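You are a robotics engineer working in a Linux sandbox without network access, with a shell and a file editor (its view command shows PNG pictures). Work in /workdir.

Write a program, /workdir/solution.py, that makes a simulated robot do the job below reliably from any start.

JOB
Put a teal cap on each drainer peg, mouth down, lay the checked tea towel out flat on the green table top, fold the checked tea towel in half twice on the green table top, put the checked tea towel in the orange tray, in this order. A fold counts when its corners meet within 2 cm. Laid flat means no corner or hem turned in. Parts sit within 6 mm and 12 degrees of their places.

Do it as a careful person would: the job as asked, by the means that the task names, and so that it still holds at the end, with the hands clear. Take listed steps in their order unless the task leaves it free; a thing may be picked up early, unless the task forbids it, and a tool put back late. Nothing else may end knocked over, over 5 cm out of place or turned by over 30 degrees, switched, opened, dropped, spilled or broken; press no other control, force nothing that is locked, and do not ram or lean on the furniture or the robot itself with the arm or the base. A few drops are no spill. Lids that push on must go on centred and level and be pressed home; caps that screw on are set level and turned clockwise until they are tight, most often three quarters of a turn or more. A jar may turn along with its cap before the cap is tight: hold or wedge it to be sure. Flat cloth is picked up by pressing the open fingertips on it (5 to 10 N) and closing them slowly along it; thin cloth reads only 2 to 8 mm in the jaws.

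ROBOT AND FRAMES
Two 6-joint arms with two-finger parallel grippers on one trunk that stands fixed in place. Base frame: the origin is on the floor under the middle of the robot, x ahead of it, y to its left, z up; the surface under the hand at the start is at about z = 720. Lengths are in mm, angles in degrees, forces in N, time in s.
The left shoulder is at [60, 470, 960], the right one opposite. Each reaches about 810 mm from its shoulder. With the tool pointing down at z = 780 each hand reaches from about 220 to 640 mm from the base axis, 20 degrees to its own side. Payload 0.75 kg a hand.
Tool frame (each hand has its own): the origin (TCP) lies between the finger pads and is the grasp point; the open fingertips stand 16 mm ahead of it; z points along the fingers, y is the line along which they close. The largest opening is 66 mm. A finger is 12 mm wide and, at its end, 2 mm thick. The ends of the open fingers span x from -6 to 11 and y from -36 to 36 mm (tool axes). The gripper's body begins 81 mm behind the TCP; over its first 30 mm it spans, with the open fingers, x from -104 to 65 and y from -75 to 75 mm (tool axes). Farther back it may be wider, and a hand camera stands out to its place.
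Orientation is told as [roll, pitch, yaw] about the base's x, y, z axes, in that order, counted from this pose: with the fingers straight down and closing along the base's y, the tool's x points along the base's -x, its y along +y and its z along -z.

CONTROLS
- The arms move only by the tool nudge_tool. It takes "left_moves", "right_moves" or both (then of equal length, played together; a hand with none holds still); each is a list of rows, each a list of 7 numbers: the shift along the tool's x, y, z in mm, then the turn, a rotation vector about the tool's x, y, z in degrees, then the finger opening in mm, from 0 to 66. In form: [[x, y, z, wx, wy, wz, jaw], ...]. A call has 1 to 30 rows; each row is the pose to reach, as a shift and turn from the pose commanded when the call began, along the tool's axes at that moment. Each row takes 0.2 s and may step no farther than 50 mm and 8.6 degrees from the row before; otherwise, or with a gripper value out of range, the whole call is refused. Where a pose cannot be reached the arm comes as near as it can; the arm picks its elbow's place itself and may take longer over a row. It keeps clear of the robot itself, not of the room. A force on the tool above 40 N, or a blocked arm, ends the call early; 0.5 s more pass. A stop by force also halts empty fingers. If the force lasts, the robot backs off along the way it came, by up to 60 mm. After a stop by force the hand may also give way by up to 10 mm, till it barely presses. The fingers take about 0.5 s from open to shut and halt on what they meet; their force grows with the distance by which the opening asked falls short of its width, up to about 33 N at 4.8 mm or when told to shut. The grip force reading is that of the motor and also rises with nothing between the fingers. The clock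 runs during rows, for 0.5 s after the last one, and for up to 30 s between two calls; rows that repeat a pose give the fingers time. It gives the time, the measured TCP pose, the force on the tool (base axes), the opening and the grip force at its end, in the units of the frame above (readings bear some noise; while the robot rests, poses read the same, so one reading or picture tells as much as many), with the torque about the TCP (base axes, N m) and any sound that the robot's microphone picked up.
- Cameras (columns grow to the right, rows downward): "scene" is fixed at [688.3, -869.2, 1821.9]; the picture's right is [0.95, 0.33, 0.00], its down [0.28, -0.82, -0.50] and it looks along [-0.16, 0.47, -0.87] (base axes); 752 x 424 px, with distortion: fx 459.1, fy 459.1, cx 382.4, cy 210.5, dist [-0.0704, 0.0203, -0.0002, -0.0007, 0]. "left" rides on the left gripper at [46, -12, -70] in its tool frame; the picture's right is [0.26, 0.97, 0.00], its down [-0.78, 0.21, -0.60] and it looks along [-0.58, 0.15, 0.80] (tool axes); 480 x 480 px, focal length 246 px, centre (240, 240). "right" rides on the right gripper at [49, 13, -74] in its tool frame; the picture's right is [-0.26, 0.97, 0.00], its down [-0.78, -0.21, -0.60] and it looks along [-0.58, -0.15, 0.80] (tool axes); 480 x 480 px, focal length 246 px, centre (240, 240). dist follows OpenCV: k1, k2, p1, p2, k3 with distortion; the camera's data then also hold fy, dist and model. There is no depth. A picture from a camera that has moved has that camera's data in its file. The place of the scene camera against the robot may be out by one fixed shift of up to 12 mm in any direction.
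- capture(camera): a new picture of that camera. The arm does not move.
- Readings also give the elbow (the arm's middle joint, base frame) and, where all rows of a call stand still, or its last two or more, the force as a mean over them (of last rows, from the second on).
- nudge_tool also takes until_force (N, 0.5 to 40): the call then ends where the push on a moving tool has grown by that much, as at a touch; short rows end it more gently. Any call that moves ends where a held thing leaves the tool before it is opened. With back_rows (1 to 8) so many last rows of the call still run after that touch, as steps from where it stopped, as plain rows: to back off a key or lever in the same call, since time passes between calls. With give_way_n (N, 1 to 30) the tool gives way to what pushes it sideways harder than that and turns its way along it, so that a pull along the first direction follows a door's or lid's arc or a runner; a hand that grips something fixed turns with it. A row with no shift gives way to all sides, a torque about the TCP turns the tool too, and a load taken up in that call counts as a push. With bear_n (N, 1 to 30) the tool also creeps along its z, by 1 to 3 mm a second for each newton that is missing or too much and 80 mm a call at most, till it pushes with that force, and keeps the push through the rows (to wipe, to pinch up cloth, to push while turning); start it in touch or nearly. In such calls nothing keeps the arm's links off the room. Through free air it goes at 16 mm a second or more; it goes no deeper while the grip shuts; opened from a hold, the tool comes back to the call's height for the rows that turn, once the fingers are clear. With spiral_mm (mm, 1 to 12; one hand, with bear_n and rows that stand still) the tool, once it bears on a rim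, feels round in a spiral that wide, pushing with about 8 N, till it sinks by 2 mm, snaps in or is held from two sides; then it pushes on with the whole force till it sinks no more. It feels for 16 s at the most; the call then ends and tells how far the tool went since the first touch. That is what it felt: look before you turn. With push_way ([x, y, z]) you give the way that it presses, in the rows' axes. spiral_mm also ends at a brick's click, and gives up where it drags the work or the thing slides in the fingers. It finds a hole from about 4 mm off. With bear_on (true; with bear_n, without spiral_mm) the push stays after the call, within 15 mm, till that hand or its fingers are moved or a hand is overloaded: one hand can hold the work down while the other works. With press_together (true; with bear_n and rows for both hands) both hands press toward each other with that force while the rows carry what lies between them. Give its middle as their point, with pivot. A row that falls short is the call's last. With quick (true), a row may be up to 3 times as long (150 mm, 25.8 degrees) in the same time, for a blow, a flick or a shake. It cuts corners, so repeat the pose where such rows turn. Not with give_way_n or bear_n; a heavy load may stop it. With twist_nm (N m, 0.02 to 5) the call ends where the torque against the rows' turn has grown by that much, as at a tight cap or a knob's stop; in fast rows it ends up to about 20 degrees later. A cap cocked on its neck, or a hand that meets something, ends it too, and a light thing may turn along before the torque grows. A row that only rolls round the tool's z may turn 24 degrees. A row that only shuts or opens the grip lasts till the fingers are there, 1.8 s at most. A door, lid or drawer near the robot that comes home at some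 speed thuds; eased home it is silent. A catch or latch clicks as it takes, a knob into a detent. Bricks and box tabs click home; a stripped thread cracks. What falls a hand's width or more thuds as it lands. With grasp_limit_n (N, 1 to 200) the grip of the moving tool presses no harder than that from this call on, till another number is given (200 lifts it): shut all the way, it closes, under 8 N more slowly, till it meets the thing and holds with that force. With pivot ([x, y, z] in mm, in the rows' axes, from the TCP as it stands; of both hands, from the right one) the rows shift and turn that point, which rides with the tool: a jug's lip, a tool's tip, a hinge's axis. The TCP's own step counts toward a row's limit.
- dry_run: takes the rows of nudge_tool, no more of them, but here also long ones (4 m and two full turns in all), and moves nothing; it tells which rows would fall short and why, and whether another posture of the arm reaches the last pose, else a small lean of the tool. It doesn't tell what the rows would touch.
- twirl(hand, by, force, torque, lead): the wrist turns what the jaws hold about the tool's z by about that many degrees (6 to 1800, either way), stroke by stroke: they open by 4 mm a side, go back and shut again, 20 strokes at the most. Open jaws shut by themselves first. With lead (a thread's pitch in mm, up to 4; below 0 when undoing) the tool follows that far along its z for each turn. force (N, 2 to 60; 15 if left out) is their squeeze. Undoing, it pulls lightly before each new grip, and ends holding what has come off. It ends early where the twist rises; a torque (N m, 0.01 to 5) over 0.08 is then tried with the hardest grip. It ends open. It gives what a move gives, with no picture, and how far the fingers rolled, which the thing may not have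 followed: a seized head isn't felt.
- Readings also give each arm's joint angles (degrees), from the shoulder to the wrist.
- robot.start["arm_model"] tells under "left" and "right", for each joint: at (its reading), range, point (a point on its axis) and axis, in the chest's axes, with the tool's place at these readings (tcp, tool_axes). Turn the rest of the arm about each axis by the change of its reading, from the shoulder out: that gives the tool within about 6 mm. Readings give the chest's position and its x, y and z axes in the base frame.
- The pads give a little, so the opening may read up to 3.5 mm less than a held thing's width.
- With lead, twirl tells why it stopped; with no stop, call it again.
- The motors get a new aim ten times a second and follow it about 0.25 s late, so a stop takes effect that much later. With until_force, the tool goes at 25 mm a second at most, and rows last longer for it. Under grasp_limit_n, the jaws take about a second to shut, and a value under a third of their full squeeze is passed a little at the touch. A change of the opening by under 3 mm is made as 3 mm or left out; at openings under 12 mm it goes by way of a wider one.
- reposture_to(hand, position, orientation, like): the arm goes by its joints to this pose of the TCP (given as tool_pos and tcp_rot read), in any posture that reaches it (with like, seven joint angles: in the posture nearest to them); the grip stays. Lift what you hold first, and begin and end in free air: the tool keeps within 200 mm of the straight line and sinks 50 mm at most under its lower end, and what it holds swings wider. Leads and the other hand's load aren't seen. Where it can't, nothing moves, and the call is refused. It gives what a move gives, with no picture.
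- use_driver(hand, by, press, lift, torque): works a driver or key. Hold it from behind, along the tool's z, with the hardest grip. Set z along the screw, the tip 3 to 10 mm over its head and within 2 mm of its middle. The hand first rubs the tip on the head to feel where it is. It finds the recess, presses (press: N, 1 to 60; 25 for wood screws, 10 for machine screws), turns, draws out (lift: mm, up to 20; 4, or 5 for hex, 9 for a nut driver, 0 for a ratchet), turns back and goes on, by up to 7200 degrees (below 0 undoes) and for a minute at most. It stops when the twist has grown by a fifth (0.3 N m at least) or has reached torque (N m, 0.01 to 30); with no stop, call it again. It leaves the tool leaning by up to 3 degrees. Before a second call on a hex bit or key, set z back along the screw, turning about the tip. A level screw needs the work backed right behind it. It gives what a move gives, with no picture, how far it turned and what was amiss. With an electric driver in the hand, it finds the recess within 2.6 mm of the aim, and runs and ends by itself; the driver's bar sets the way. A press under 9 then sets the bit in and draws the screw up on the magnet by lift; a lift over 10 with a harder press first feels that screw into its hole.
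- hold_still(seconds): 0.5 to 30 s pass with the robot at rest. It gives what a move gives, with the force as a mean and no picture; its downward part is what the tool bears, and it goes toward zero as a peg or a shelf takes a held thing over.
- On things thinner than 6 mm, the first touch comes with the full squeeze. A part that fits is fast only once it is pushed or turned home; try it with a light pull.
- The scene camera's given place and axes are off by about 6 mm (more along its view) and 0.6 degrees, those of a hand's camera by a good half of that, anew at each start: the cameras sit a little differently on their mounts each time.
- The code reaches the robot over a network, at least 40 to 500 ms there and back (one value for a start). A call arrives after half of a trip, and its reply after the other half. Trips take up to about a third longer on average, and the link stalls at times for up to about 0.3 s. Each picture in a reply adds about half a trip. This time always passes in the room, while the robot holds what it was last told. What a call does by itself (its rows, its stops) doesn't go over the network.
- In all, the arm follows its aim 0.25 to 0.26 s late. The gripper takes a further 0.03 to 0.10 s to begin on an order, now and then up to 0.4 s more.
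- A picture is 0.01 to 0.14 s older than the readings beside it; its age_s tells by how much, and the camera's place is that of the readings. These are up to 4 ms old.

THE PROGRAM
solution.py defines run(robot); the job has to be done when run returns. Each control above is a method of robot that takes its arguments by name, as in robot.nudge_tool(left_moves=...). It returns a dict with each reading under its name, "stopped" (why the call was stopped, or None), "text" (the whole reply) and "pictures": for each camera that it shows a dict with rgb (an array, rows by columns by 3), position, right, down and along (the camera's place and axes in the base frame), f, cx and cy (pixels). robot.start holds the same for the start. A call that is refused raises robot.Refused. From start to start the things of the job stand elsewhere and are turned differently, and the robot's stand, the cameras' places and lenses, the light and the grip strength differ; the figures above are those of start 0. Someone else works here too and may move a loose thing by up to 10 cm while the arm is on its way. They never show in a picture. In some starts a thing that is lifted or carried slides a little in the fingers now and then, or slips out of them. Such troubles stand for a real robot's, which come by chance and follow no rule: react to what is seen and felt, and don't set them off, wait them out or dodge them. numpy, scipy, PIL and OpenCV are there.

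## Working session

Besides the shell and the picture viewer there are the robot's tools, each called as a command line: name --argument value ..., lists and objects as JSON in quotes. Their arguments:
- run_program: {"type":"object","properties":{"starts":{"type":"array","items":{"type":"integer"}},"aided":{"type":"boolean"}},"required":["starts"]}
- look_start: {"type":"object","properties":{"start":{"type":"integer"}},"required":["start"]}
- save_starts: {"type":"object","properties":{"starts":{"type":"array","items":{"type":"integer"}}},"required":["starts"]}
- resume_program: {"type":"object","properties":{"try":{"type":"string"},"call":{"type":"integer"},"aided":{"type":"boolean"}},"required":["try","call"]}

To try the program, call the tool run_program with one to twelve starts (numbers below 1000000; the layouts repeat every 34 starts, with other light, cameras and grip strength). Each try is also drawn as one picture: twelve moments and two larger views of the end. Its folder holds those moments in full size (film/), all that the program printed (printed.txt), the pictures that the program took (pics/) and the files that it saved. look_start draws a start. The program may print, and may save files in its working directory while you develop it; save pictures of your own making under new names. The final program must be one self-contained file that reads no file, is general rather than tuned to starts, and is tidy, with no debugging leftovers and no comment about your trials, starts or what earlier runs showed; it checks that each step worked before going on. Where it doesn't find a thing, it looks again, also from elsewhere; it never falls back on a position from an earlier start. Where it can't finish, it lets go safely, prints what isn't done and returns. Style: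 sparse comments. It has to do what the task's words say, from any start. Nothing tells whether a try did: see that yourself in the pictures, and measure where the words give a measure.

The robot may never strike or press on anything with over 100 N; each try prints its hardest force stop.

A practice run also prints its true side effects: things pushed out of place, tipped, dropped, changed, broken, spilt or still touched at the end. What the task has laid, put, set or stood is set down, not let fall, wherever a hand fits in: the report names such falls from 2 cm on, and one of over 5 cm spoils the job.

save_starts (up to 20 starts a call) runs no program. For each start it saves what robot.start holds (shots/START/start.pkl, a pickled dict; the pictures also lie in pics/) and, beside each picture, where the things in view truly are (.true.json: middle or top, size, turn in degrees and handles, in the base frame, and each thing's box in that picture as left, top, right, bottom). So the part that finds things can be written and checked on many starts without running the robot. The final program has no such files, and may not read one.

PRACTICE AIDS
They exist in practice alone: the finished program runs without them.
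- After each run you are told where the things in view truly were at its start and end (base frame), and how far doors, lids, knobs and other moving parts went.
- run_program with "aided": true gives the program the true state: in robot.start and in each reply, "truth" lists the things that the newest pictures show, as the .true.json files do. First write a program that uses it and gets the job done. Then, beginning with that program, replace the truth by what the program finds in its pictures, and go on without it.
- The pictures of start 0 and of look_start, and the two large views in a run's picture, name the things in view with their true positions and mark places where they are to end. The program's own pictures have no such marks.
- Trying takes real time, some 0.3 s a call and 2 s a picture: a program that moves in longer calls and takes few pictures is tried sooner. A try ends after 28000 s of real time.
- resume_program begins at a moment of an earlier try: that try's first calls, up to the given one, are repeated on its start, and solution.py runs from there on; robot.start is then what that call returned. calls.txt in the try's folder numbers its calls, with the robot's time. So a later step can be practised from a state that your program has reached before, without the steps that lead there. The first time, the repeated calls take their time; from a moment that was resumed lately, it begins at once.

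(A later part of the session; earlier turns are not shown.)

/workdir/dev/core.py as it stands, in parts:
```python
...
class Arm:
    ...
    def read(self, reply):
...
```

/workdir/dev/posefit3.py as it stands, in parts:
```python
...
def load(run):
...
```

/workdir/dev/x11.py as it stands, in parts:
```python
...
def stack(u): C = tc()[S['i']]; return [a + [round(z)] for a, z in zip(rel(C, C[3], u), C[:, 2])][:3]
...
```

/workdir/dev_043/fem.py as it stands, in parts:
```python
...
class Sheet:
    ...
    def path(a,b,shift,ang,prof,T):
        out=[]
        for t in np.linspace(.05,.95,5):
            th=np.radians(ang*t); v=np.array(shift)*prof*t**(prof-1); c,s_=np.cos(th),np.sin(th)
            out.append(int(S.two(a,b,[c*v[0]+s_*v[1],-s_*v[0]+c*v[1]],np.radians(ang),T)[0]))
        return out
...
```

View /workdir/v/m.png

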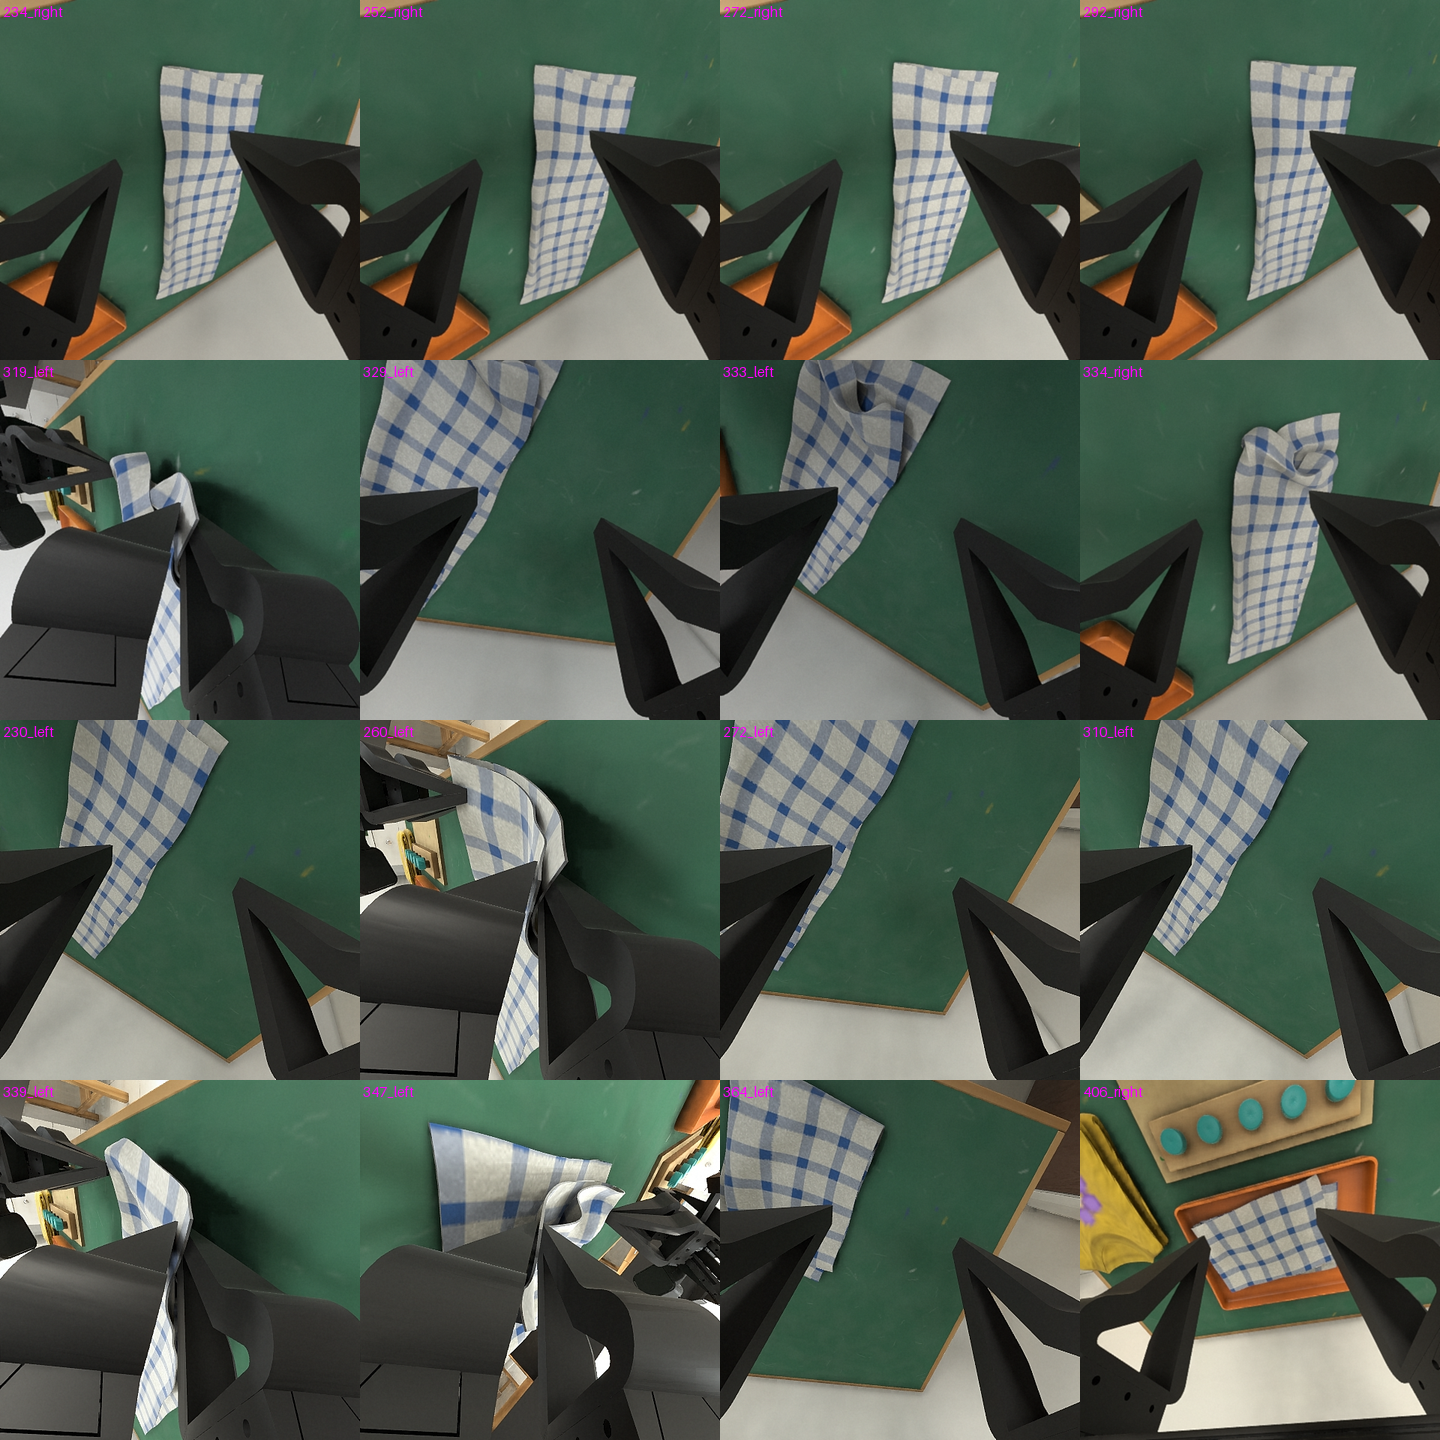

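```bash
cd /workdir; cat dev/x15.py; cat dev/shadow.py | head -50; cat runs/080_start321/pics/234_right.json; python3 - <<'E'
import glob,re
for run in ('063','068','073'):
  for d in sorted(glob.glob('/workdir/runs/%s_start*'%run)):
    L=open(d+'/log.txt').read().split('\n')
    i=[k for k,l in enumerate(L) if l.startswith('FOUND')]
    print(run,d[-3:],len(i),L[i[0]].split('corner')[1].split('[[')[0],L[i[0]+1].split('[[')[0][8:],L[i[0]+2].split('miss')[1].split('F')[0],L[i[0]+3].split(']]')[-1][:6] if 'crease' in L[i[0]+3] else 'MISS')
E
```

```text
class Dumped(BaseException): pass
old_scoop = Spatula.scoop
def scoop(self, spot, way, *a):
    w = old_scoop(self, spot, way, *a); shot(self.side); T = self.arm.tip()
    log('  scooped', w, 'spot', fmt(spot), 'way', ri(bearing(way)), 'tip', fmt(T[:3, 3]), 'corners', ri(tc()[S['i'][:2]]), 'q', ri(self.arm.q))
    S['k'] = S.get('k', 0) + 1
    if w > 1 or S["k"] == 4: raise Dumped
    return w
Spatula.scoop = scoop
old_feel = Spatula.feel_table
def feel(self, spot, *stance):
    old_feel(self, spot, *stance); shot(self.side); log('  felt', round(self.floor - 720, 1), ri(self.arm.force))
Spatula.feel_table = feel
@guarded
def run(robot):
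    R = load_rec('/workdir/runs/070_start308/rec.pkl')[:20]
    s = Spy.__new__(Spy); s.r = robot; s.start = R[0][2]; s.Refused = robot.Refused; s.n = 0; s.t = 0; s.old = R; s.truth = s.start['truth']
    s.board = next(np.array(t['centre'][:2]) for t in s.truth if t['name'] == 'draining board'); s.rec = open('rec.pkl', 'wb'); SPY.append(s)
    pickle.dump(('start', {}, s.start), s.rec)
    hands = Hands(s); rig = Rig(s, hands); rig.survey(); S['rig'] = rig
    for a in hands.arms.values(): a.read(robot.start); a.aim = a.q.copy(); a.goal = a.tip()
    towel = Towel(hands, rig); towel.middle = np.array([527, 22.])
    try: towel.take_end()
    except Dumped: pass
    print(open('log.txt').read()[-2500:])
"""replays a try's record with the old calibration and with the refined one"""
import sys,re,time; sys.path.insert(0,'/workdir/dev')
from ld import *
def build(d):
    src=''.join(l for p in ('core.py','caps.py','cloth.py','fold.py') for l in open('/workdir/%s/%s'%(d,p)) if not l.strip().startswith('peek(')); m=type(sys)('m'); exec(src,m.__dict__); return m
mo,mn=build('dev_068'),build('dev'); np.set_printoptions(precision=1,suppress=True,linewidth=200)
for d in sys.argv[1:]:
    run=d.rstrip('/').split('/')[-1]; L=open('/workdir/runs/%s/log.txt'%run).read()
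    ro,Ho,rigo=rig_of(mo,run); rn,Hn,rign=rig_of(mn,run); rn.R=R=ro.R
    n1=int(re.findall(r'\n(\d+) inspect',L)[0])-4; F=re.findall(r'lifted .* (\d+)\n',L); nl=int(F[-1]) if F else 1e9
    board=np.array(next(x for x in R[0][2]['truth'] if x['name']=='draining board')['centre'][:2])
    out=dict(caps=[],touch=[],nl=nl,survey=(rigo.packed(),rign.packed())); last=None; t0=0; k=0
    for n in range(ro.n+1,len(R)):
        name,kw,q=R[n]
        if name=='capture':
            if n<n1 or kw['camera']=='scene' or (R[n-1][0]=='capture' and R[n-1][1]==kw): continue
            ro.n=rn.n=n-1; s=kw['camera']; vo=rigo.look(s); t=time.process_time(); vn=rign.look(s,True); t0+=time.process_time()-t; k+=1
            tw=next((t for t in q['truth'] if 'towel' in t['name']),None); e=dict(n=n,side=s,C=tw and np.array(tw['own_corners']),q=Ho[s].q)
            for tag,m,rig,H,v in (('o',mo,rigo,Ho,vo),('n',mn,rign,Hn,vn)):
                mt=rign.match_finely(vn,4) ; e['m'+tag]=np.median(np.abs(rig.edge_misses(v,mt,rig.packed()))) if len(mt[0])>10 else np.nan
                e['tip'+tag]={a:H[a].tip() for a in H.arms}; e['off'+tag]=rig.board[:2]-board; e['T'+tag]=v.T; e['x'+tag]=rig.packed()
            out['caps'].append(e)
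        elif 'left_width' in q:
            for H in (Ho,Hn):
                for a in H.arms.values(): a.read(q)
            for s in ('left','right'):
                if s+'_moves' in kw and len(kw[s+'_moves'])==8 and len(kw)==1 and Ho[s].width>30 and n>n1:
                    f=lambda H:mo.apply(H[s].tip(),[0,-H[s].width/2*np.sign(H[s].tip()[2,1]),0])[2]-720
                    if abs(f(Ho))<9 and abs(Ho[s].tip()[2,2])<.75: out['touch'].append((n,s,round(f(Ho),1),round(f(Hn),1)))
    pickle.dump(out,open('/workdir/runs/%s/shadow.pkl'%run,'wb'))
    M=np.array([[e['mo'],e['mn']] for e in out['caps']]); print(run,'miss',np.nanmean(M,0),np.nanmax(M,0),'cpu %.2f'%(t0/k),[(s[0],float(a),float(b)) for n,s,a,b in out['touch']],flush=True)
{"position": [263.8, -58.3, 945.3], "right": [0.2901, 0.8631, 0.4133], "down": [0.7749, -0.4654, 0.4278], "along": [0.5617, 0.1962, -0.8038], "f": 245.7, "cx": 240.0, "cy": 240.0, "age_s": 0.031}063 248 1  [2, 2] bend [3, -153]  floor 3.1 miss [-1.5, 0.6, -0.2] F [-4, -5, 5]   [-2.7, -2.6, -8.0]   1.9
063 249 1  [2, 0] bend [5, -151]  floor 1.7 miss [0.5, 1.5, 2.1] F [-4, -7, 5]   [-0.1, -1.4, -5.9]   2.2
063 250 1  [3, 2] bend [10, -153]  floor -0.6 miss [0.3, 1.3, 0.3] F [-2, -6, 5]   [-1.4, -1.9, -6.6]   2.1
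063 251 1  [1, 2] bend [6, -150]  floor -1.4 miss [-0.7, 0.0, 2.3] F [-4, -8, 6]   [-2.5, -2.2, -5.5]   2.2
063 252 1  [1, 2] bend [10, -152]  floor 1.4 miss [2.1, 0.3, 1.9] F [-4, -7, 3]   [-0.0, -2.4, -6.7]   2.1
063 253 1  [0, 4] bend [4, -154]  floor 0.1 miss [-0.5, -0.5, -0.3] F [-4, -6, 4]   [-0.8, -4.3, -8.1]   2.0
063 254 1  [-1, 1] bend [5, -147]  floor 0.4 miss [-1.1, 1.2, 0.1] F [-3, -8, 4]   [-2.9, -1.4, -7.5]   2.3
063 255 1  [3, 4] bend [6, -155]  floor -1.0 miss [1.0, 0.7, 1.3] F [-3, -6, 5]   [-1.4, -0.8, -7.3]   2.2
063 256 1  [2, 3] bend [7, -151]  floor 0.1 miss [0.7, 0.6, -1.0] F [-4, -8, 5]   [-1.7, -1.4, -6.9]   2.0
063 257 1  [-2, 0] bend [5, -153]  floor 1.8 miss [0.2, 1.0, 1.4] F [-5, -7, 4]   [-0.8, -0.6, -5.2]   2.0
063 258 1  [0, 4] bend [9, -154]  floor 1.5 miss [0.1, 0.9, -0.1] F [-4, -7, 4]   [-1.4, -0.9, -6.7]   1.9
063 259 1  [0, 2] bend [4, -153]  floor 1.0 miss [-0.1, 1.1, 1.5] F [-4, -6, 5]   [-0.3, -1.3, -5.4]   2.0
068 260 1  [-1, 2] bend [9, -153]  floor 2.1 miss [1.1, -2.5, -1.4] F [-4, -8, 5]   [-3.1, -2.2, -8.6]   2.1
068 261 1  [-1, 2] bend [2, -154]  floor -0.3 miss [1.1, -0.2, 0.7] F [-4, -7, 4]   [-1.2, -2.7, -7.3]   2.1
068 262 1  [6, 6] bend [12, -149]  floor -0.9 miss [0.9, -0.8, -0.1] F [-5, -6, 5]   [-0.7, -2.4, -7.0]   1.9
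068 263 1  [2, 3] bend [4, -153]  floor 1.8 miss [-2.9, 1.5, 0.8] F [-3, -5, 4]   [-2.5, 0.3, -5.6]   2.0
068 264 1  [-1, 1] bend [1, -153]  floor -0.3 miss [0.2, 1.1, 0.8] F [-4, -6, 4]   [-1.2, -1.5, -5.5]   2.1
068 265 1  [-3, 2] bend [3, -151]  floor 0.5 miss [-0.8, 0.2, -0.6] F [-4, -5, 4]   [-1.8, -2.5, -8.2]   2.2
068 266 1  [-2, -1] bend [3, -154]  floor 2.9 miss [0.3, 0.6, 0.3] F [-4, -6, 5]   [-1.1, -1.3, -7.2]   1.8
068 267 1  [-1, 1] bend [7, -153]  floor -3.0 miss [-0.3, 1.0, 1.5] F [-4, -6, 4]   [-1.7, -1.6, -6.7]   1.9
068 268 4  [1, 0] bend [6, -147]  floor 0.7 miss [0.4, 1.1, 0.6] F [-3, -7, 4]   [-1.9, -1.5, -7.5]   2.4
068 269 1  [2, 1] bend [1, -153]  floor 1.5 miss [1.4, 0.1, 0.9] F [-4, -7, 5]   [0.3, -2.1, -7.3]   2.1
068 270 1  [-3, 0] bend [1, -156]  floor 2.4 miss [2.0, 2.4, 1.7] F [-4, -6, 4]   [-0.7, -1.6, -7.1]   2.1
068 271 1  [-3, 0] bend [4, -152]  floor -0.1 miss [1.4, -1.4, -0.2] F [-4, -6, 4]   [0.5, -3.9, -7.1]   2.0
073 272 1  [4, 3] bend [10, -153]  floor 1.5 miss [0.1, 1.3, 1.6] F [-3, -7, 4]   [-0.4, -0.8, -5.0]   2.2
073 273 1  [1, 2] bend [9, -153]  floor 0.2 miss [2.2, -2.6, -1.0] F [-4, -7, 6]   [-1.8, -2.0, -7.5]   2.0
073 274 1  [1, 2] bend [6, -156]  floor 0.8 miss [0.3, 0.8, 0.9] F [-6, -6, 5]   [0.0, -1.8, -5.6]   2.2
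073 275 1  [-2, 1] bend [3, -156]  floor 1.1 miss [2.1, 0.9, 1.5] F [-4, -6, 5]   [0.3, -1.7, -6.3]   1.9
073 276 1  [2, 2] bend [5, -153]  floor 0.8 miss [0.8, 0.9, 1.2] F [-2, -8, 4]   [-0.8, -2.3, -7.8]   2.1
073 277 3  [-1, 2] bend [8, -154]  floor 0.3 miss [-0.4, 1.6, -1.1] F [-4, -6, 4]   [-2.5, -1.3, -7.5]   2.0
073 278 1  [-1, 2] bend [4, -147]  floor 3.0 miss [0.3, 1.7, 0.7] F [-5, -7, 4]   [-1.7, -1.8, -8.2]   2.2
073 279 1  [-1, -1] bend [0, -154]  floor 1.6 miss [-1.3, -0.8, -0.6] F [-4, -7, 5]   [-2.3, -2.5, -7.5]   2.1
073 280 1  [-4, 0] bend [1, -156]  floor 0.7 miss [0.0, -1.1, 0.0] F [-4, -6, 4]   [-0.4, -2.0, -6.1]   2.2
073 281 1  [-3, 0] bend [-1, -154]  floor 0.6 miss [0.1, 0.2, 0.5] F [-3, -8, 5]   [-0.9, -1.7, -6.4]   2.0
073 282 1  [0, 1] bend [4, -152]  floor 0.8 miss [-2.4, 2.5, -0.0] F [-4, -6, 4]   [-4.8, -1.2, -8.0]   2.1
073 283 1  [0, 2] bend [7, -151]  floor 0.6 miss [-3.2, 2.7, 0.8] F [-3, -7, 5]   [-3.4, -1.8, -7.6]   2.1
```

```bash
cd /workdir; cat > dev/seq.py <<'E'
import glob,sys,os
for run in sys.argv[1:]:
  for d in sorted(glob.glob('/workdir/runs/%s_start*'%run)):
    F=sorted((int(os.path.basename(f).split('_')[0]),os.path.basename(f).split('_')[1][0]) for f in glob.glob(d+'/pics/*.png'))
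    groups=[];last=-9
    for n,c in F:
        if n==last+1: groups[-1][1]+=c
        else: groups.append([n,c])
        last=n
    i=next(k for k,g in enumerate(groups) if g[0]>60 and g[1]=='lrs')
    j=next(k for k,g in enumerate(groups) if k>i and g[1]=='lr')
    print(run,d[-3:],' '.join(('.' if g[1]=='lrs' else g[1]+str(g[0])) for g in groups[j:]).replace('. ','.')[:170])
E
python3 dev/seq.py 044 069 080; grep -h "FOUND\|crease\|lifted\|scoop floor" runs/068_start268/log.txt runs/073_start277/log.txt | cut -c1-130
```

```text
FOUND None theta -19 corner [1, 0] bend [6, -147] [[0, 0, 1], [13, 2, 3]]
  scoop floor 0.7 miss [0.4, 1.1, 0.6] F [-3, -7, 4] [[0, 0, 1], [13, 2, 3]]
  scoop floor 0.7 miss [-1.9, -1.5, -7.5] F [2, 3, -6] [[0, 0, 1], [13, 2, 3]]
  crease [[0, 0, 1], [13, 2, 3]] 2.4
  lifted [[16, 2, 62], [21, -3, 65]] flap 15.5 [16, 3, -28] 234
FOUND None theta -20 corner [0, 1] bend [-2, -152] [[0, 0, 1], [7, 1, 5]]
  scoop floor 0.1 miss [0.3, 0.3, 0.2] F [-2, -6, 5] [[0, 0, 1], [7, 1, 5]]
  scoop floor 0.1 miss [0.1, -1.6, -6.0] F [1, -1, -7] [[0, 0, 1], [7, 1, 5]]
  crease [[-1, 0, 1], [6, 1, 4]] 2.0
  lifted [[20, -2, 68], [17, -6, 69]] flap 16.4 [13, 1, -32] 288
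FOUND None theta -21 corner [0, -1] bend [-4, -155] [[0, 0, 1], [4, -2, 5]]
  scoop floor 0.7 miss [0.4, 0.4, 0.6] F [-2, -8, 4] [[0, 0, 1], [4, -2, 4]]
  scoop floor 0.7 miss [-1.7, -2.9, -7.0] F [0, -2, -5] [[0, 0, 1], [4, -2, 4]]
  crease [[-1, 0, 1], [4, -2, 4]] 2.0
  lifted [[17, -2, 67], [15, -7, 69]] flap 15.6 [13, 2, -32] 347
FOUND None theta -23 corner [0, 0] bend [-5, -155] [[0, 0, 1], [4, -2, 4]]
  scoop floor 0.5 miss [2.0, 0.3, 1.7] F [-3, -8, 4] [[0, 0, 1], [4, -2, 3]]
  scoop floor 0.5 miss [0.3, -1.7, -5.1] F [0, -1, -6] [[0, 0, 1], [4, -2, 4]]
  crease [[-1, 0, 1], [3, -2, 3]] 2.0
  lifted [[6, -5, 63], [11, -10, 67]] flap 22.5 [27, 3, -27] 404
  scoop floor 0.4 miss [0.4, 0.5, 1.4] F [-8, -8, 5] [[6, 3, 2], [-1, 4, 2], [-12, -1, 1]]
  scoop floor 0.4 miss [-1.4, -2.3, -8.9] F [7, 6, -8] [[6, 3, 2], [-1, 4, 2], [-12, -1, 1]]
FOUND None theta -19 corner [-1, 2] bend [8, -154] [[0, 0, 1], [13, 1, 3]]
  scoop floor 0.3 miss [-0.4, 1.6, -1.1] F [-4, -6, 4] [[0, 0, 1], [13, 1, 3]]
  scoop floor 0.3 miss [-2.5, -1.3, -7.5] F [3, 5, -9] [[0, 0, 1], [13, 1, 3]]
  crease [[0, 0, 1], [13, 1, 3]] 2.0
  lifted [[23, 0, 65], [25, -3, 69]] flap 16.4 [14, 2, -27] 232
FOUND None theta -20 corner [-2, 2] bend [0, -157] [[0, 0, 1], [7, 1, 5]]
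  scoop floor 0.8 miss [-2.0, 1.1, -0.6] F [-3, -7, 4] [[0, 0, 1], [7, 1, 5]]
  scoop floor 0.8 miss [-3.1, -0.3, -6.7] F [-1, -1, -6] [[0, 0, 1], [7, 1, 5]]
  crease [[-1, 0, 1], [7, 1, 5]] 2.0
  lifted [[15, 3, 61], [17, -2, 65]] flap 15.3 [15, 4, -29] 290
FOUND None theta -21 corner [-1, 1] bend [-2, -157] [[0, 0, 1], [6, 1, 3]]
  scoop floor 0.6 miss [2.0, 0.5, 0.1] F [-4, -7, 5] [[0, 0, 1], [6, 1, 3]]
  scoop floor 0.6 miss [-0.4, -1.8, -6.7] F [3, 7, -8] [[0, 0, 1], [6, 1, 3]]
  crease [[0, 0, 1], [5, 1, 3]] 2.0
  lifted [[7, -2, 62], [14, -4, 66]] flap 26.5 [28, 2, -26] 348
  scoop floor 0.0 miss [0.5, 0.2, 0.5] F [-8, -7, 5] [[2, -3, 5], [-7, 0, 3], [-12, 1, 1]]
  scoop floor 0.0 miss [-2.7, -2.3, -10.4] F [7, 6, -8] [[2, -3, 5], [-7, 0, 3], [-12, 1, 1]]Traceback (most recent call last):
  File "/workdir/dev/seq.py", line 10, in <module>
    i=next(k for k,g in enumerate(groups) if g[0]>60 and g[1]=='lrs')
StopIteration
```

```bash
cd /workdir; python3 dev/seq.py 069 080; sed -i 's/for d in sorted(glob.glob(.\/workdir\/runs\/%s_start\*.%run)):/for d in sorted(glob.glob("\/workdir\/runs\/%s_start*"%run)):/' dev/seq.py; ls runs/044_start200/pics | grep png | tr '\n' ' ' | sed 's/.png//g' | tail -c 700
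```

```text
096_right 099_right 102_right 107_right 119_right 121_right 123_right 130_right 141_right 142_scene 144_scene 145_left 146_right 148_scene 149_left 150_right 159_scene 160_left 161_right 163_scene 164_left 165_right 167_scene 168_left 169_right 171_scene 172_left 173_right 175_scene 176_left 177_right 192_scene 193_left 194_right 196_scene 197_left 198_right 200_scene 201_left 202_right 204_scene 205_left 206_right 214_scene 215_left 216_right 218_left 219_right 249_left 252_left 253_right 255_left 268_scene 269_left 270_right 272_right 273_scene 275_scene 276_left 277_right 279_scene 280_left 281_right 289_scene 290_left 291_right 294_right 306_scene 313_right 314_scene 317_right 319_right Traceback (most recent call last):
  File "/workdir/dev/seq.py", line 10, in <module>
    i=next(k for k,g in enumerate(groups) if g[0]>60 and g[1]=='lrs')
StopIteration
```

```bash
cd /workdir; sed -i "s/g\[1\]=='lrs'/g[1] in ('lrs','slr')/g" dev/seq.py; python3 dev/seq.py 044 069 080
```

```text
044 200 lr218 l249 lr252 l255 .rs272 ...r294 s306 rs313 r317 r319
044 201 lr225 l253 lr256 l259 .rs276 ...r297 s305 rs312 r316 r318
044 202 lr226 l256 lr259 l262 .rs279 ...r300 s308 rs315 r319 r321
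044 203 lr230 l259 lr262 l265 .rs284 ...r305 s314 rs321 r325 r327
044 204 lr238 l266 lr270 l273 .rs289 ...r310 s319 rs326 r330
044 205 lr240 l270 lr273 l276 .rs298 ...r320 s330 rs337 r341 r343
044 206 lr256 l285 lr289 l292 .rs311 ...r332 s340 rs347 r351 r353
044 207 lr230 l259 lr262 l265 .rs287 ...r308 s317 rs324 r328 r330
044 208 lr245 l272 lr276 l279 .rs301 ...r322 s332 rs339 r343 r345
044 209 lr224 l255 lr258 l262 .rs279 ...r300 s311 rs318 r322
044 210 lr240 l272 lr275 l278 .rs295 ...r317 s325 rs332 r336 r338
044 211 lr251 l276 lr280 l283 .rs302 ...r325 s334 rs341 r345 r347
069 300 lr235 l265 lr268 l271 .rs289 ...r311 s322 rs329 r333
069 301 lr253 l280 lr284 l287 .rs308 ...r329 s339 rs346 r350
069 302 lr215 l245 .lr261 l287 .lr301 l331 lr334 l337 .rs354 ...r376 s385 rs392 r396 r398
069 303 lr248 l275 lr279 l282 .rs300 ...r321 s329 rs336 r340 r342
069 304 lr231 l259 lr263 l266 .rs287 ...r308 .r327 s337 rs344 r348 r350
069 305 lr245 l272 lr276 l279 .rs299 ...r320 s328 rs335 r339
069 306 lr223 l250 lr253 l256 .rs273 ...r294 s305 rs312 r316 r318
069 307 lr239 l268 lr272 l275 .rs292 ...r313 s321 rs328 r332 r334
069 308 lr260 .lr280 .lr297 .lr316 ..lr340 ...lr370 .lr389 .lr408 ..lr434 .lr452 .lr470 .lr488
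069 309 lr221 l247 lr251 l254 .rs270 ...r291 s299 rs306 r310 r312
069 310 lr251 l278 lr282 l285 .rs306 ...r327 .r346 s356 rs363 r367
069 311 lr239 l268 lr271 l274 .rs296 ...r317 .r335 s343 rs350 r354 r356
080 312 lr219 l248 lr251 l254 l256 .rs274 ...r295 .r313 s321 rs328 r332 r334
080 313 lr264 l293 l296 r298 l300 l302 .rs319 ...r340 .r359 s369 rs376 r380 r382
080 314 lr232 l261 lr265 l268 l270 .rs286 ...r307 s318 rs325 r329 r331
080 315 lr240 l266 lr270 l273 l275 .rs291 ...r312 .r329 s339 rs346 r350
080 316 lr227 l255 lr258 l261 l263 .rs280 ..rs294 ..rs308 ...r329 s339 rs346 r350 r352
080 317 lr230 l260 ...lr284 ...lr310 l339 lr342 l345 l347 .rs368 ...r389 s399 rs406 r410 r412
080 318 lr242 l272 lr276 l279 l281 .rs302 ...r323 s332 rs339 r343
080 319 lr243 l271 lr275 l278 l280 .rs296 ...r317 s325 rs332 r336 r338
080 320 lr230 l257 lr261 l264 l266 .rs288 ...r310 s319 rs326 r330 r332
080 321 lr233 .lr251 .lr271 .lr291 l319 .lr333 ..lr383 ..lr417 .lr435 .lr454 .lr471 .lr489
080 322 lr246 l273 lr277 l280 l282 .rs298 ...r319 s329 rs336 r340
080 323 lr229 l257 .lr273 l300 lr303 l307 l309 .rs330 ...r351 s359 rs366 r370 r372
```

```bash
cd /workdir; export OMP_NUM_THREADS=1; python3 - <<'E'
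import cv2,json,numpy as np
def rect(f,z=724,lo=(230,-120),hi=(450,220),s=2):
    im=cv2.imread(f+'.png'); c=json.load(open(f+'.json'))
    X,Y=np.meshgrid(np.arange(hi[0],lo[0],-1/s),np.arange(hi[1],lo[1],-1/s),indexing='ij')
    P=np.stack([X,Y,0*X+z],-1)-c['position']; d=P@c['along']
    u=(P@c['right'])/d*c['f']+c['cx']-.5; v=(P@c['down'])/d*c['f']+c['cy']-.5
    o=cv2.remap(im,u.astype('f4'),v.astype('f4'),cv2.INTER_CUBIC)
    o[::40*s,:]=o[::40*s,:]//2+100; o[:,::40*s]=o[:,::40*s]//2+100
    return o
P='runs/080_start321/pics/'
t=[rect(P+'%d_right'%n) for n in (234,252,272,292)]
cv2.imwrite('v/m.png',np.vstack([np.hstack(t[:2]),np.hstack(t[2:])]))
E
```

```text
(no output)
```

View /workdir/v/m.png

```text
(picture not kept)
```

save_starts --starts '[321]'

```text
shots/321: start.pkl, pics/000_scene.true.json, pics/000_right.true.json, pics/000_left.true.json
```

```bash
cd /workdir; cat dev/dbg.py; cat dev/dbg2.py | head -70
```

```text
# ---- development only
import os, pickle, time, sys, traceback
np.set_printoptions(precision=1, suppress=True, linewidth=200)
import re
START = int(re.search(r'start(\d+)', os.getcwd()).group(1)) if 'start' in os.getcwd() else -1
FIRST = 0
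def log(*a):
    with open('log.txt', 'a') as f: print(*a, file=f)
def load_rec(p):
    f = open(p, 'rb'); R = []
    while True:
        try: R.append(pickle.load(f))
        except EOFError: return R
class Spy:
    def __init__(s, robot):
        s.r = robot; s.start = robot.start; s.Refused = robot.Refused; s.n = 0; s.t = 0; s.old = []; s.jump = None; s.stage = FIRST
        if type(robot).__name__ == 'Fake':
            s.old = robot.old; s.start = s.old[0][2]
        elif 'arm_model' not in robot.start or robot.start.get('time_s', 0) > 0:
            base, s.stage = [l.split() for l in open('/workdir/dev/resume.txt') if l.split()[0].endswith('start%d' % START)][-1]
            s.old = load_rec('/workdir/runs/%s/rec.pkl' % base)[:20]; s.start = s.old[0][2]; s.jump = robot.start
        s.truth = s.start.get('truth')
        s.board = next((np.array(t['centre'][:2]) for t in s.truth or [] if t['name'] == 'draining board'), None)
        s.rec = open('rec.pkl', 'wb'); pickle.dump(('start', {}, s.start), s.rec)
    def __getattr__(s, name):
        def call(**kw):
            s.n += 1
            if s.n < len(s.old):
                assert s.old[s.n][0] == name and s.old[s.n][1].get('camera') == kw.get('camera'), ('replay differs', s.n, name, s.old[s.n][0])
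                q = s.old[s.n][2]
                if s.n == len(s.old) - 1: log('---- live from call', s.n + 1)
            else:
                q = getattr(s.r, name)(**kw)
            if name == 'capture' and q.get('truth'): s.truth = q['truth']
            s.t = q.get('time_s', s.t)
            if q.get('stopped') or 'short' in q['text'] or 'sound' in q['text']:
                log('   !!', s.n, name, [l[:150] for l in q['text'].split('\n') if not l.startswith(('left_', 'right_', 'chest', 'time_s')) and 'joints allow' not in l])
            pickle.dump((name, kw, q), s.rec); s.rec.flush()
            return q
        return call
    def towel(s):
        return next((t for t in s.truth or [] if 'towel' in t['name']), None)
def save(name, im):
    cv2.imwrite(name + '.jpg', np.ascontiguousarray(im[..., ::-1]), [cv2.IMWRITE_JPEG_QUALITY, 92])
def fmt(a): return np.round(np.array(a, float), 1).tolist()
class Lab:
    def __init__(s, robot):
        s.robot = Spy(robot); s.hands = Hands(s.robot); s.rig = Rig(s.robot, s.hands)
        T = {t['name']: t for t in s.robot.truth}
        s.rig.survey()
        s.off = np.r_[s.rig.board[:2] - T['draining board']['centre'][:2], 0] + [1, 0, 0]
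        s.k = 0
    def corners(s):
        return np.array(s.robot.towel()['own_corners']) + s.off
    def snap(s, cam, tag=''):
        v = s.rig.look(cam); s.k += 1
        im = np.clip(v.rgb * (100 / v.felt_bright), 0, 255).astype(np.uint8)
        save('p%02d_%s' % (s.k, tag), im); return v
    def state(s, side, tag=''):
        a = s.hands[side]; log('   ', tag, side, 'tip', fmt(a.tip()[:3, 3]), 'miss', fmt(a.tip()[:3, 3] - a.goal[:3, 3]), 'F', fmt(a.force), 'w', a.width)
def ortho(views, lo, hi, res=1., z=722.):
    xs, ys = np.arange(hi[0], lo[0], -res), np.arange(hi[1], lo[1], -res)
    P = at_height(np.stack(np.meshgrid(xs, ys, indexing='ij'), -1), z)
    out = np.zeros(P.shape, np.float32); best = np.zeros(P.shape[:2])
    for v in views:
        uv = v.project(P).astype(np.float32)
        d = P - v.T[:3, 3]
        q = v.sees(P) * v.f[0] / norm(d) * np.abs(unit(d)[..., 2]) ** 2
        im = cv2.remap(v.rgb, uv[..., 0], uv[..., 1], cv2.INTER_LINEAR) * (90 / v.felt_bright)
        out[q > best] = im[q > best]; best = np.maximum(q, best)
    return np.clip(out, 0, 255).astype(np.uint8)
def mark(im, lo, hi, res, pts, col=(255, 0, 0)):
    for p in pts:
        cv2.circle(im, (int((hi[1] - p[1]) / res), int((hi[0] - p[0]) / res)), 3, col, 1)
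    return im
def guarded(f):
    def run(robot):
        try: f(robot)
        except Exception: log(' | '.join(l.strip() for l in traceback.format_exc().split('\n') if l.strip() and '^^' not in l and '~~' not in l)[-330:])
    return run

SPY = []; LAST = 9
def ri(a): return np.round(np.array(a, float)).astype(int).tolist() if np.isfinite(np.array(a, float)).all() else str(np.round(a))
def truth_line(kind):
    s = SPY[0]
    if not s.truth: return ''
    if kind == 'caps':
        return [ri(t['centre']) + ([t['tilt']] if t.get('tilt') else []) for t in s.truth if 'bottle' in t['name']]
    t = s.towel()
    if not t: return 'no towel'
    C = np.array(t['own_corners']); d = lambda a, b: int(round(norm(C[a] - C[b])))
    P = [d(0, 3), d(1, 2), d(0, 1), d(3, 2), d(0, 2), d(1, 3)]
    if t['lies_open'] > .8: return 'flat %s top %d %s' % (ri(C.mean(0)[:2]), t['top_z'] - 720, P)
    if P[2] > 300:
        u = unit(C[1] + C[2] - C[0] - C[3])[:2]; M = np.array([u, across(u)])
        return 'strip %s %d top %d gaps %s %s len %d' % (ri(C.mean(0) - [0, 0, 720]), bearing(u), t['top_z'] - 720, ri(M @ (C[0] - C[3])[:2]), ri(M @ (C[1] - C[2])[:2]), P[2])
    return 'at %s %s open %.2f top %d max %d' % (ri(C.mean(0) - [0, 0, 720]), ri(C - C.mean(0)), t['lies_open'], t['top_z'] - 720, max(P))
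def trace(cls, name, show=lambda s, a, r: ''):
    f = getattr(cls, name)
    def g(self, *a, **k):
        r = f(self, *a, **k)
        msg = show(self, a, r)
        if msg is not None: log(SPY[0].n, name, msg)
        return r
    setattr(cls, name, g)
def show_inspect(s, a, r):
    return truth_line('towel')
old_cloth = Cloth.__init__
def new_cloth(self, views, rig, *a, **k):
    old_cloth(self, views, rig, *a, **k); self.views = views
Cloth.__init__ = new_cloth
def snap_cloth(s, a, r):
    lo, hi = np.array([200., -330]), np.array([740., 480])
    if r.points[:, 1].mean() < -250: lo[1], hi[1] = -700, 110
    save('c%03d' % SPY[0].n, ortho(r.views, lo, hi, 1.4))
    return show_inspect(s, a, r)
exec(open('/workdir/dev/traces.py').read())
real_run = run
@guarded
def run(robot):
    SPY.append(Spy(robot)); real_run(SPY[0]); log('END', SPY[0].t, truth_line('towel'))

old_steps = steps
def steps(hands, rig):
    all_ = old_steps(hands, rig); S['rig'] = rig
    return all_[:1] + all_[1 + FIRST:1 + LAST]
```

```bash
cd /workdir; wc -l dev/core.py dev/caps.py dev/cloth.py dev/fold.py dev/main.py; cat b.sh final.sh
```

```text
  770 dev/core.py
  245 dev/caps.py
  323 dev/cloth.py
  233 dev/fold.py
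   40 dev/main.py
 1611 total
#!/bin/bash
cd /workdir; ./build.sh core.py caps.py cloth.py fold.py main.py dbg.py dbg2.py "$@" && python3 -m pyflakes solution.py 2>/dev/null | grep -v "redefinition\|imported but" | head
#!/bin/bash
cd /workdir/dev; cat core.py caps.py cloth.py fold.py main.py | grep -v '^ *peek(' > ../solution.py; python3 -m py_compile ../solution.py; python3 -m pyflakes ../solution.py; wc -l ../solution.py; date
```

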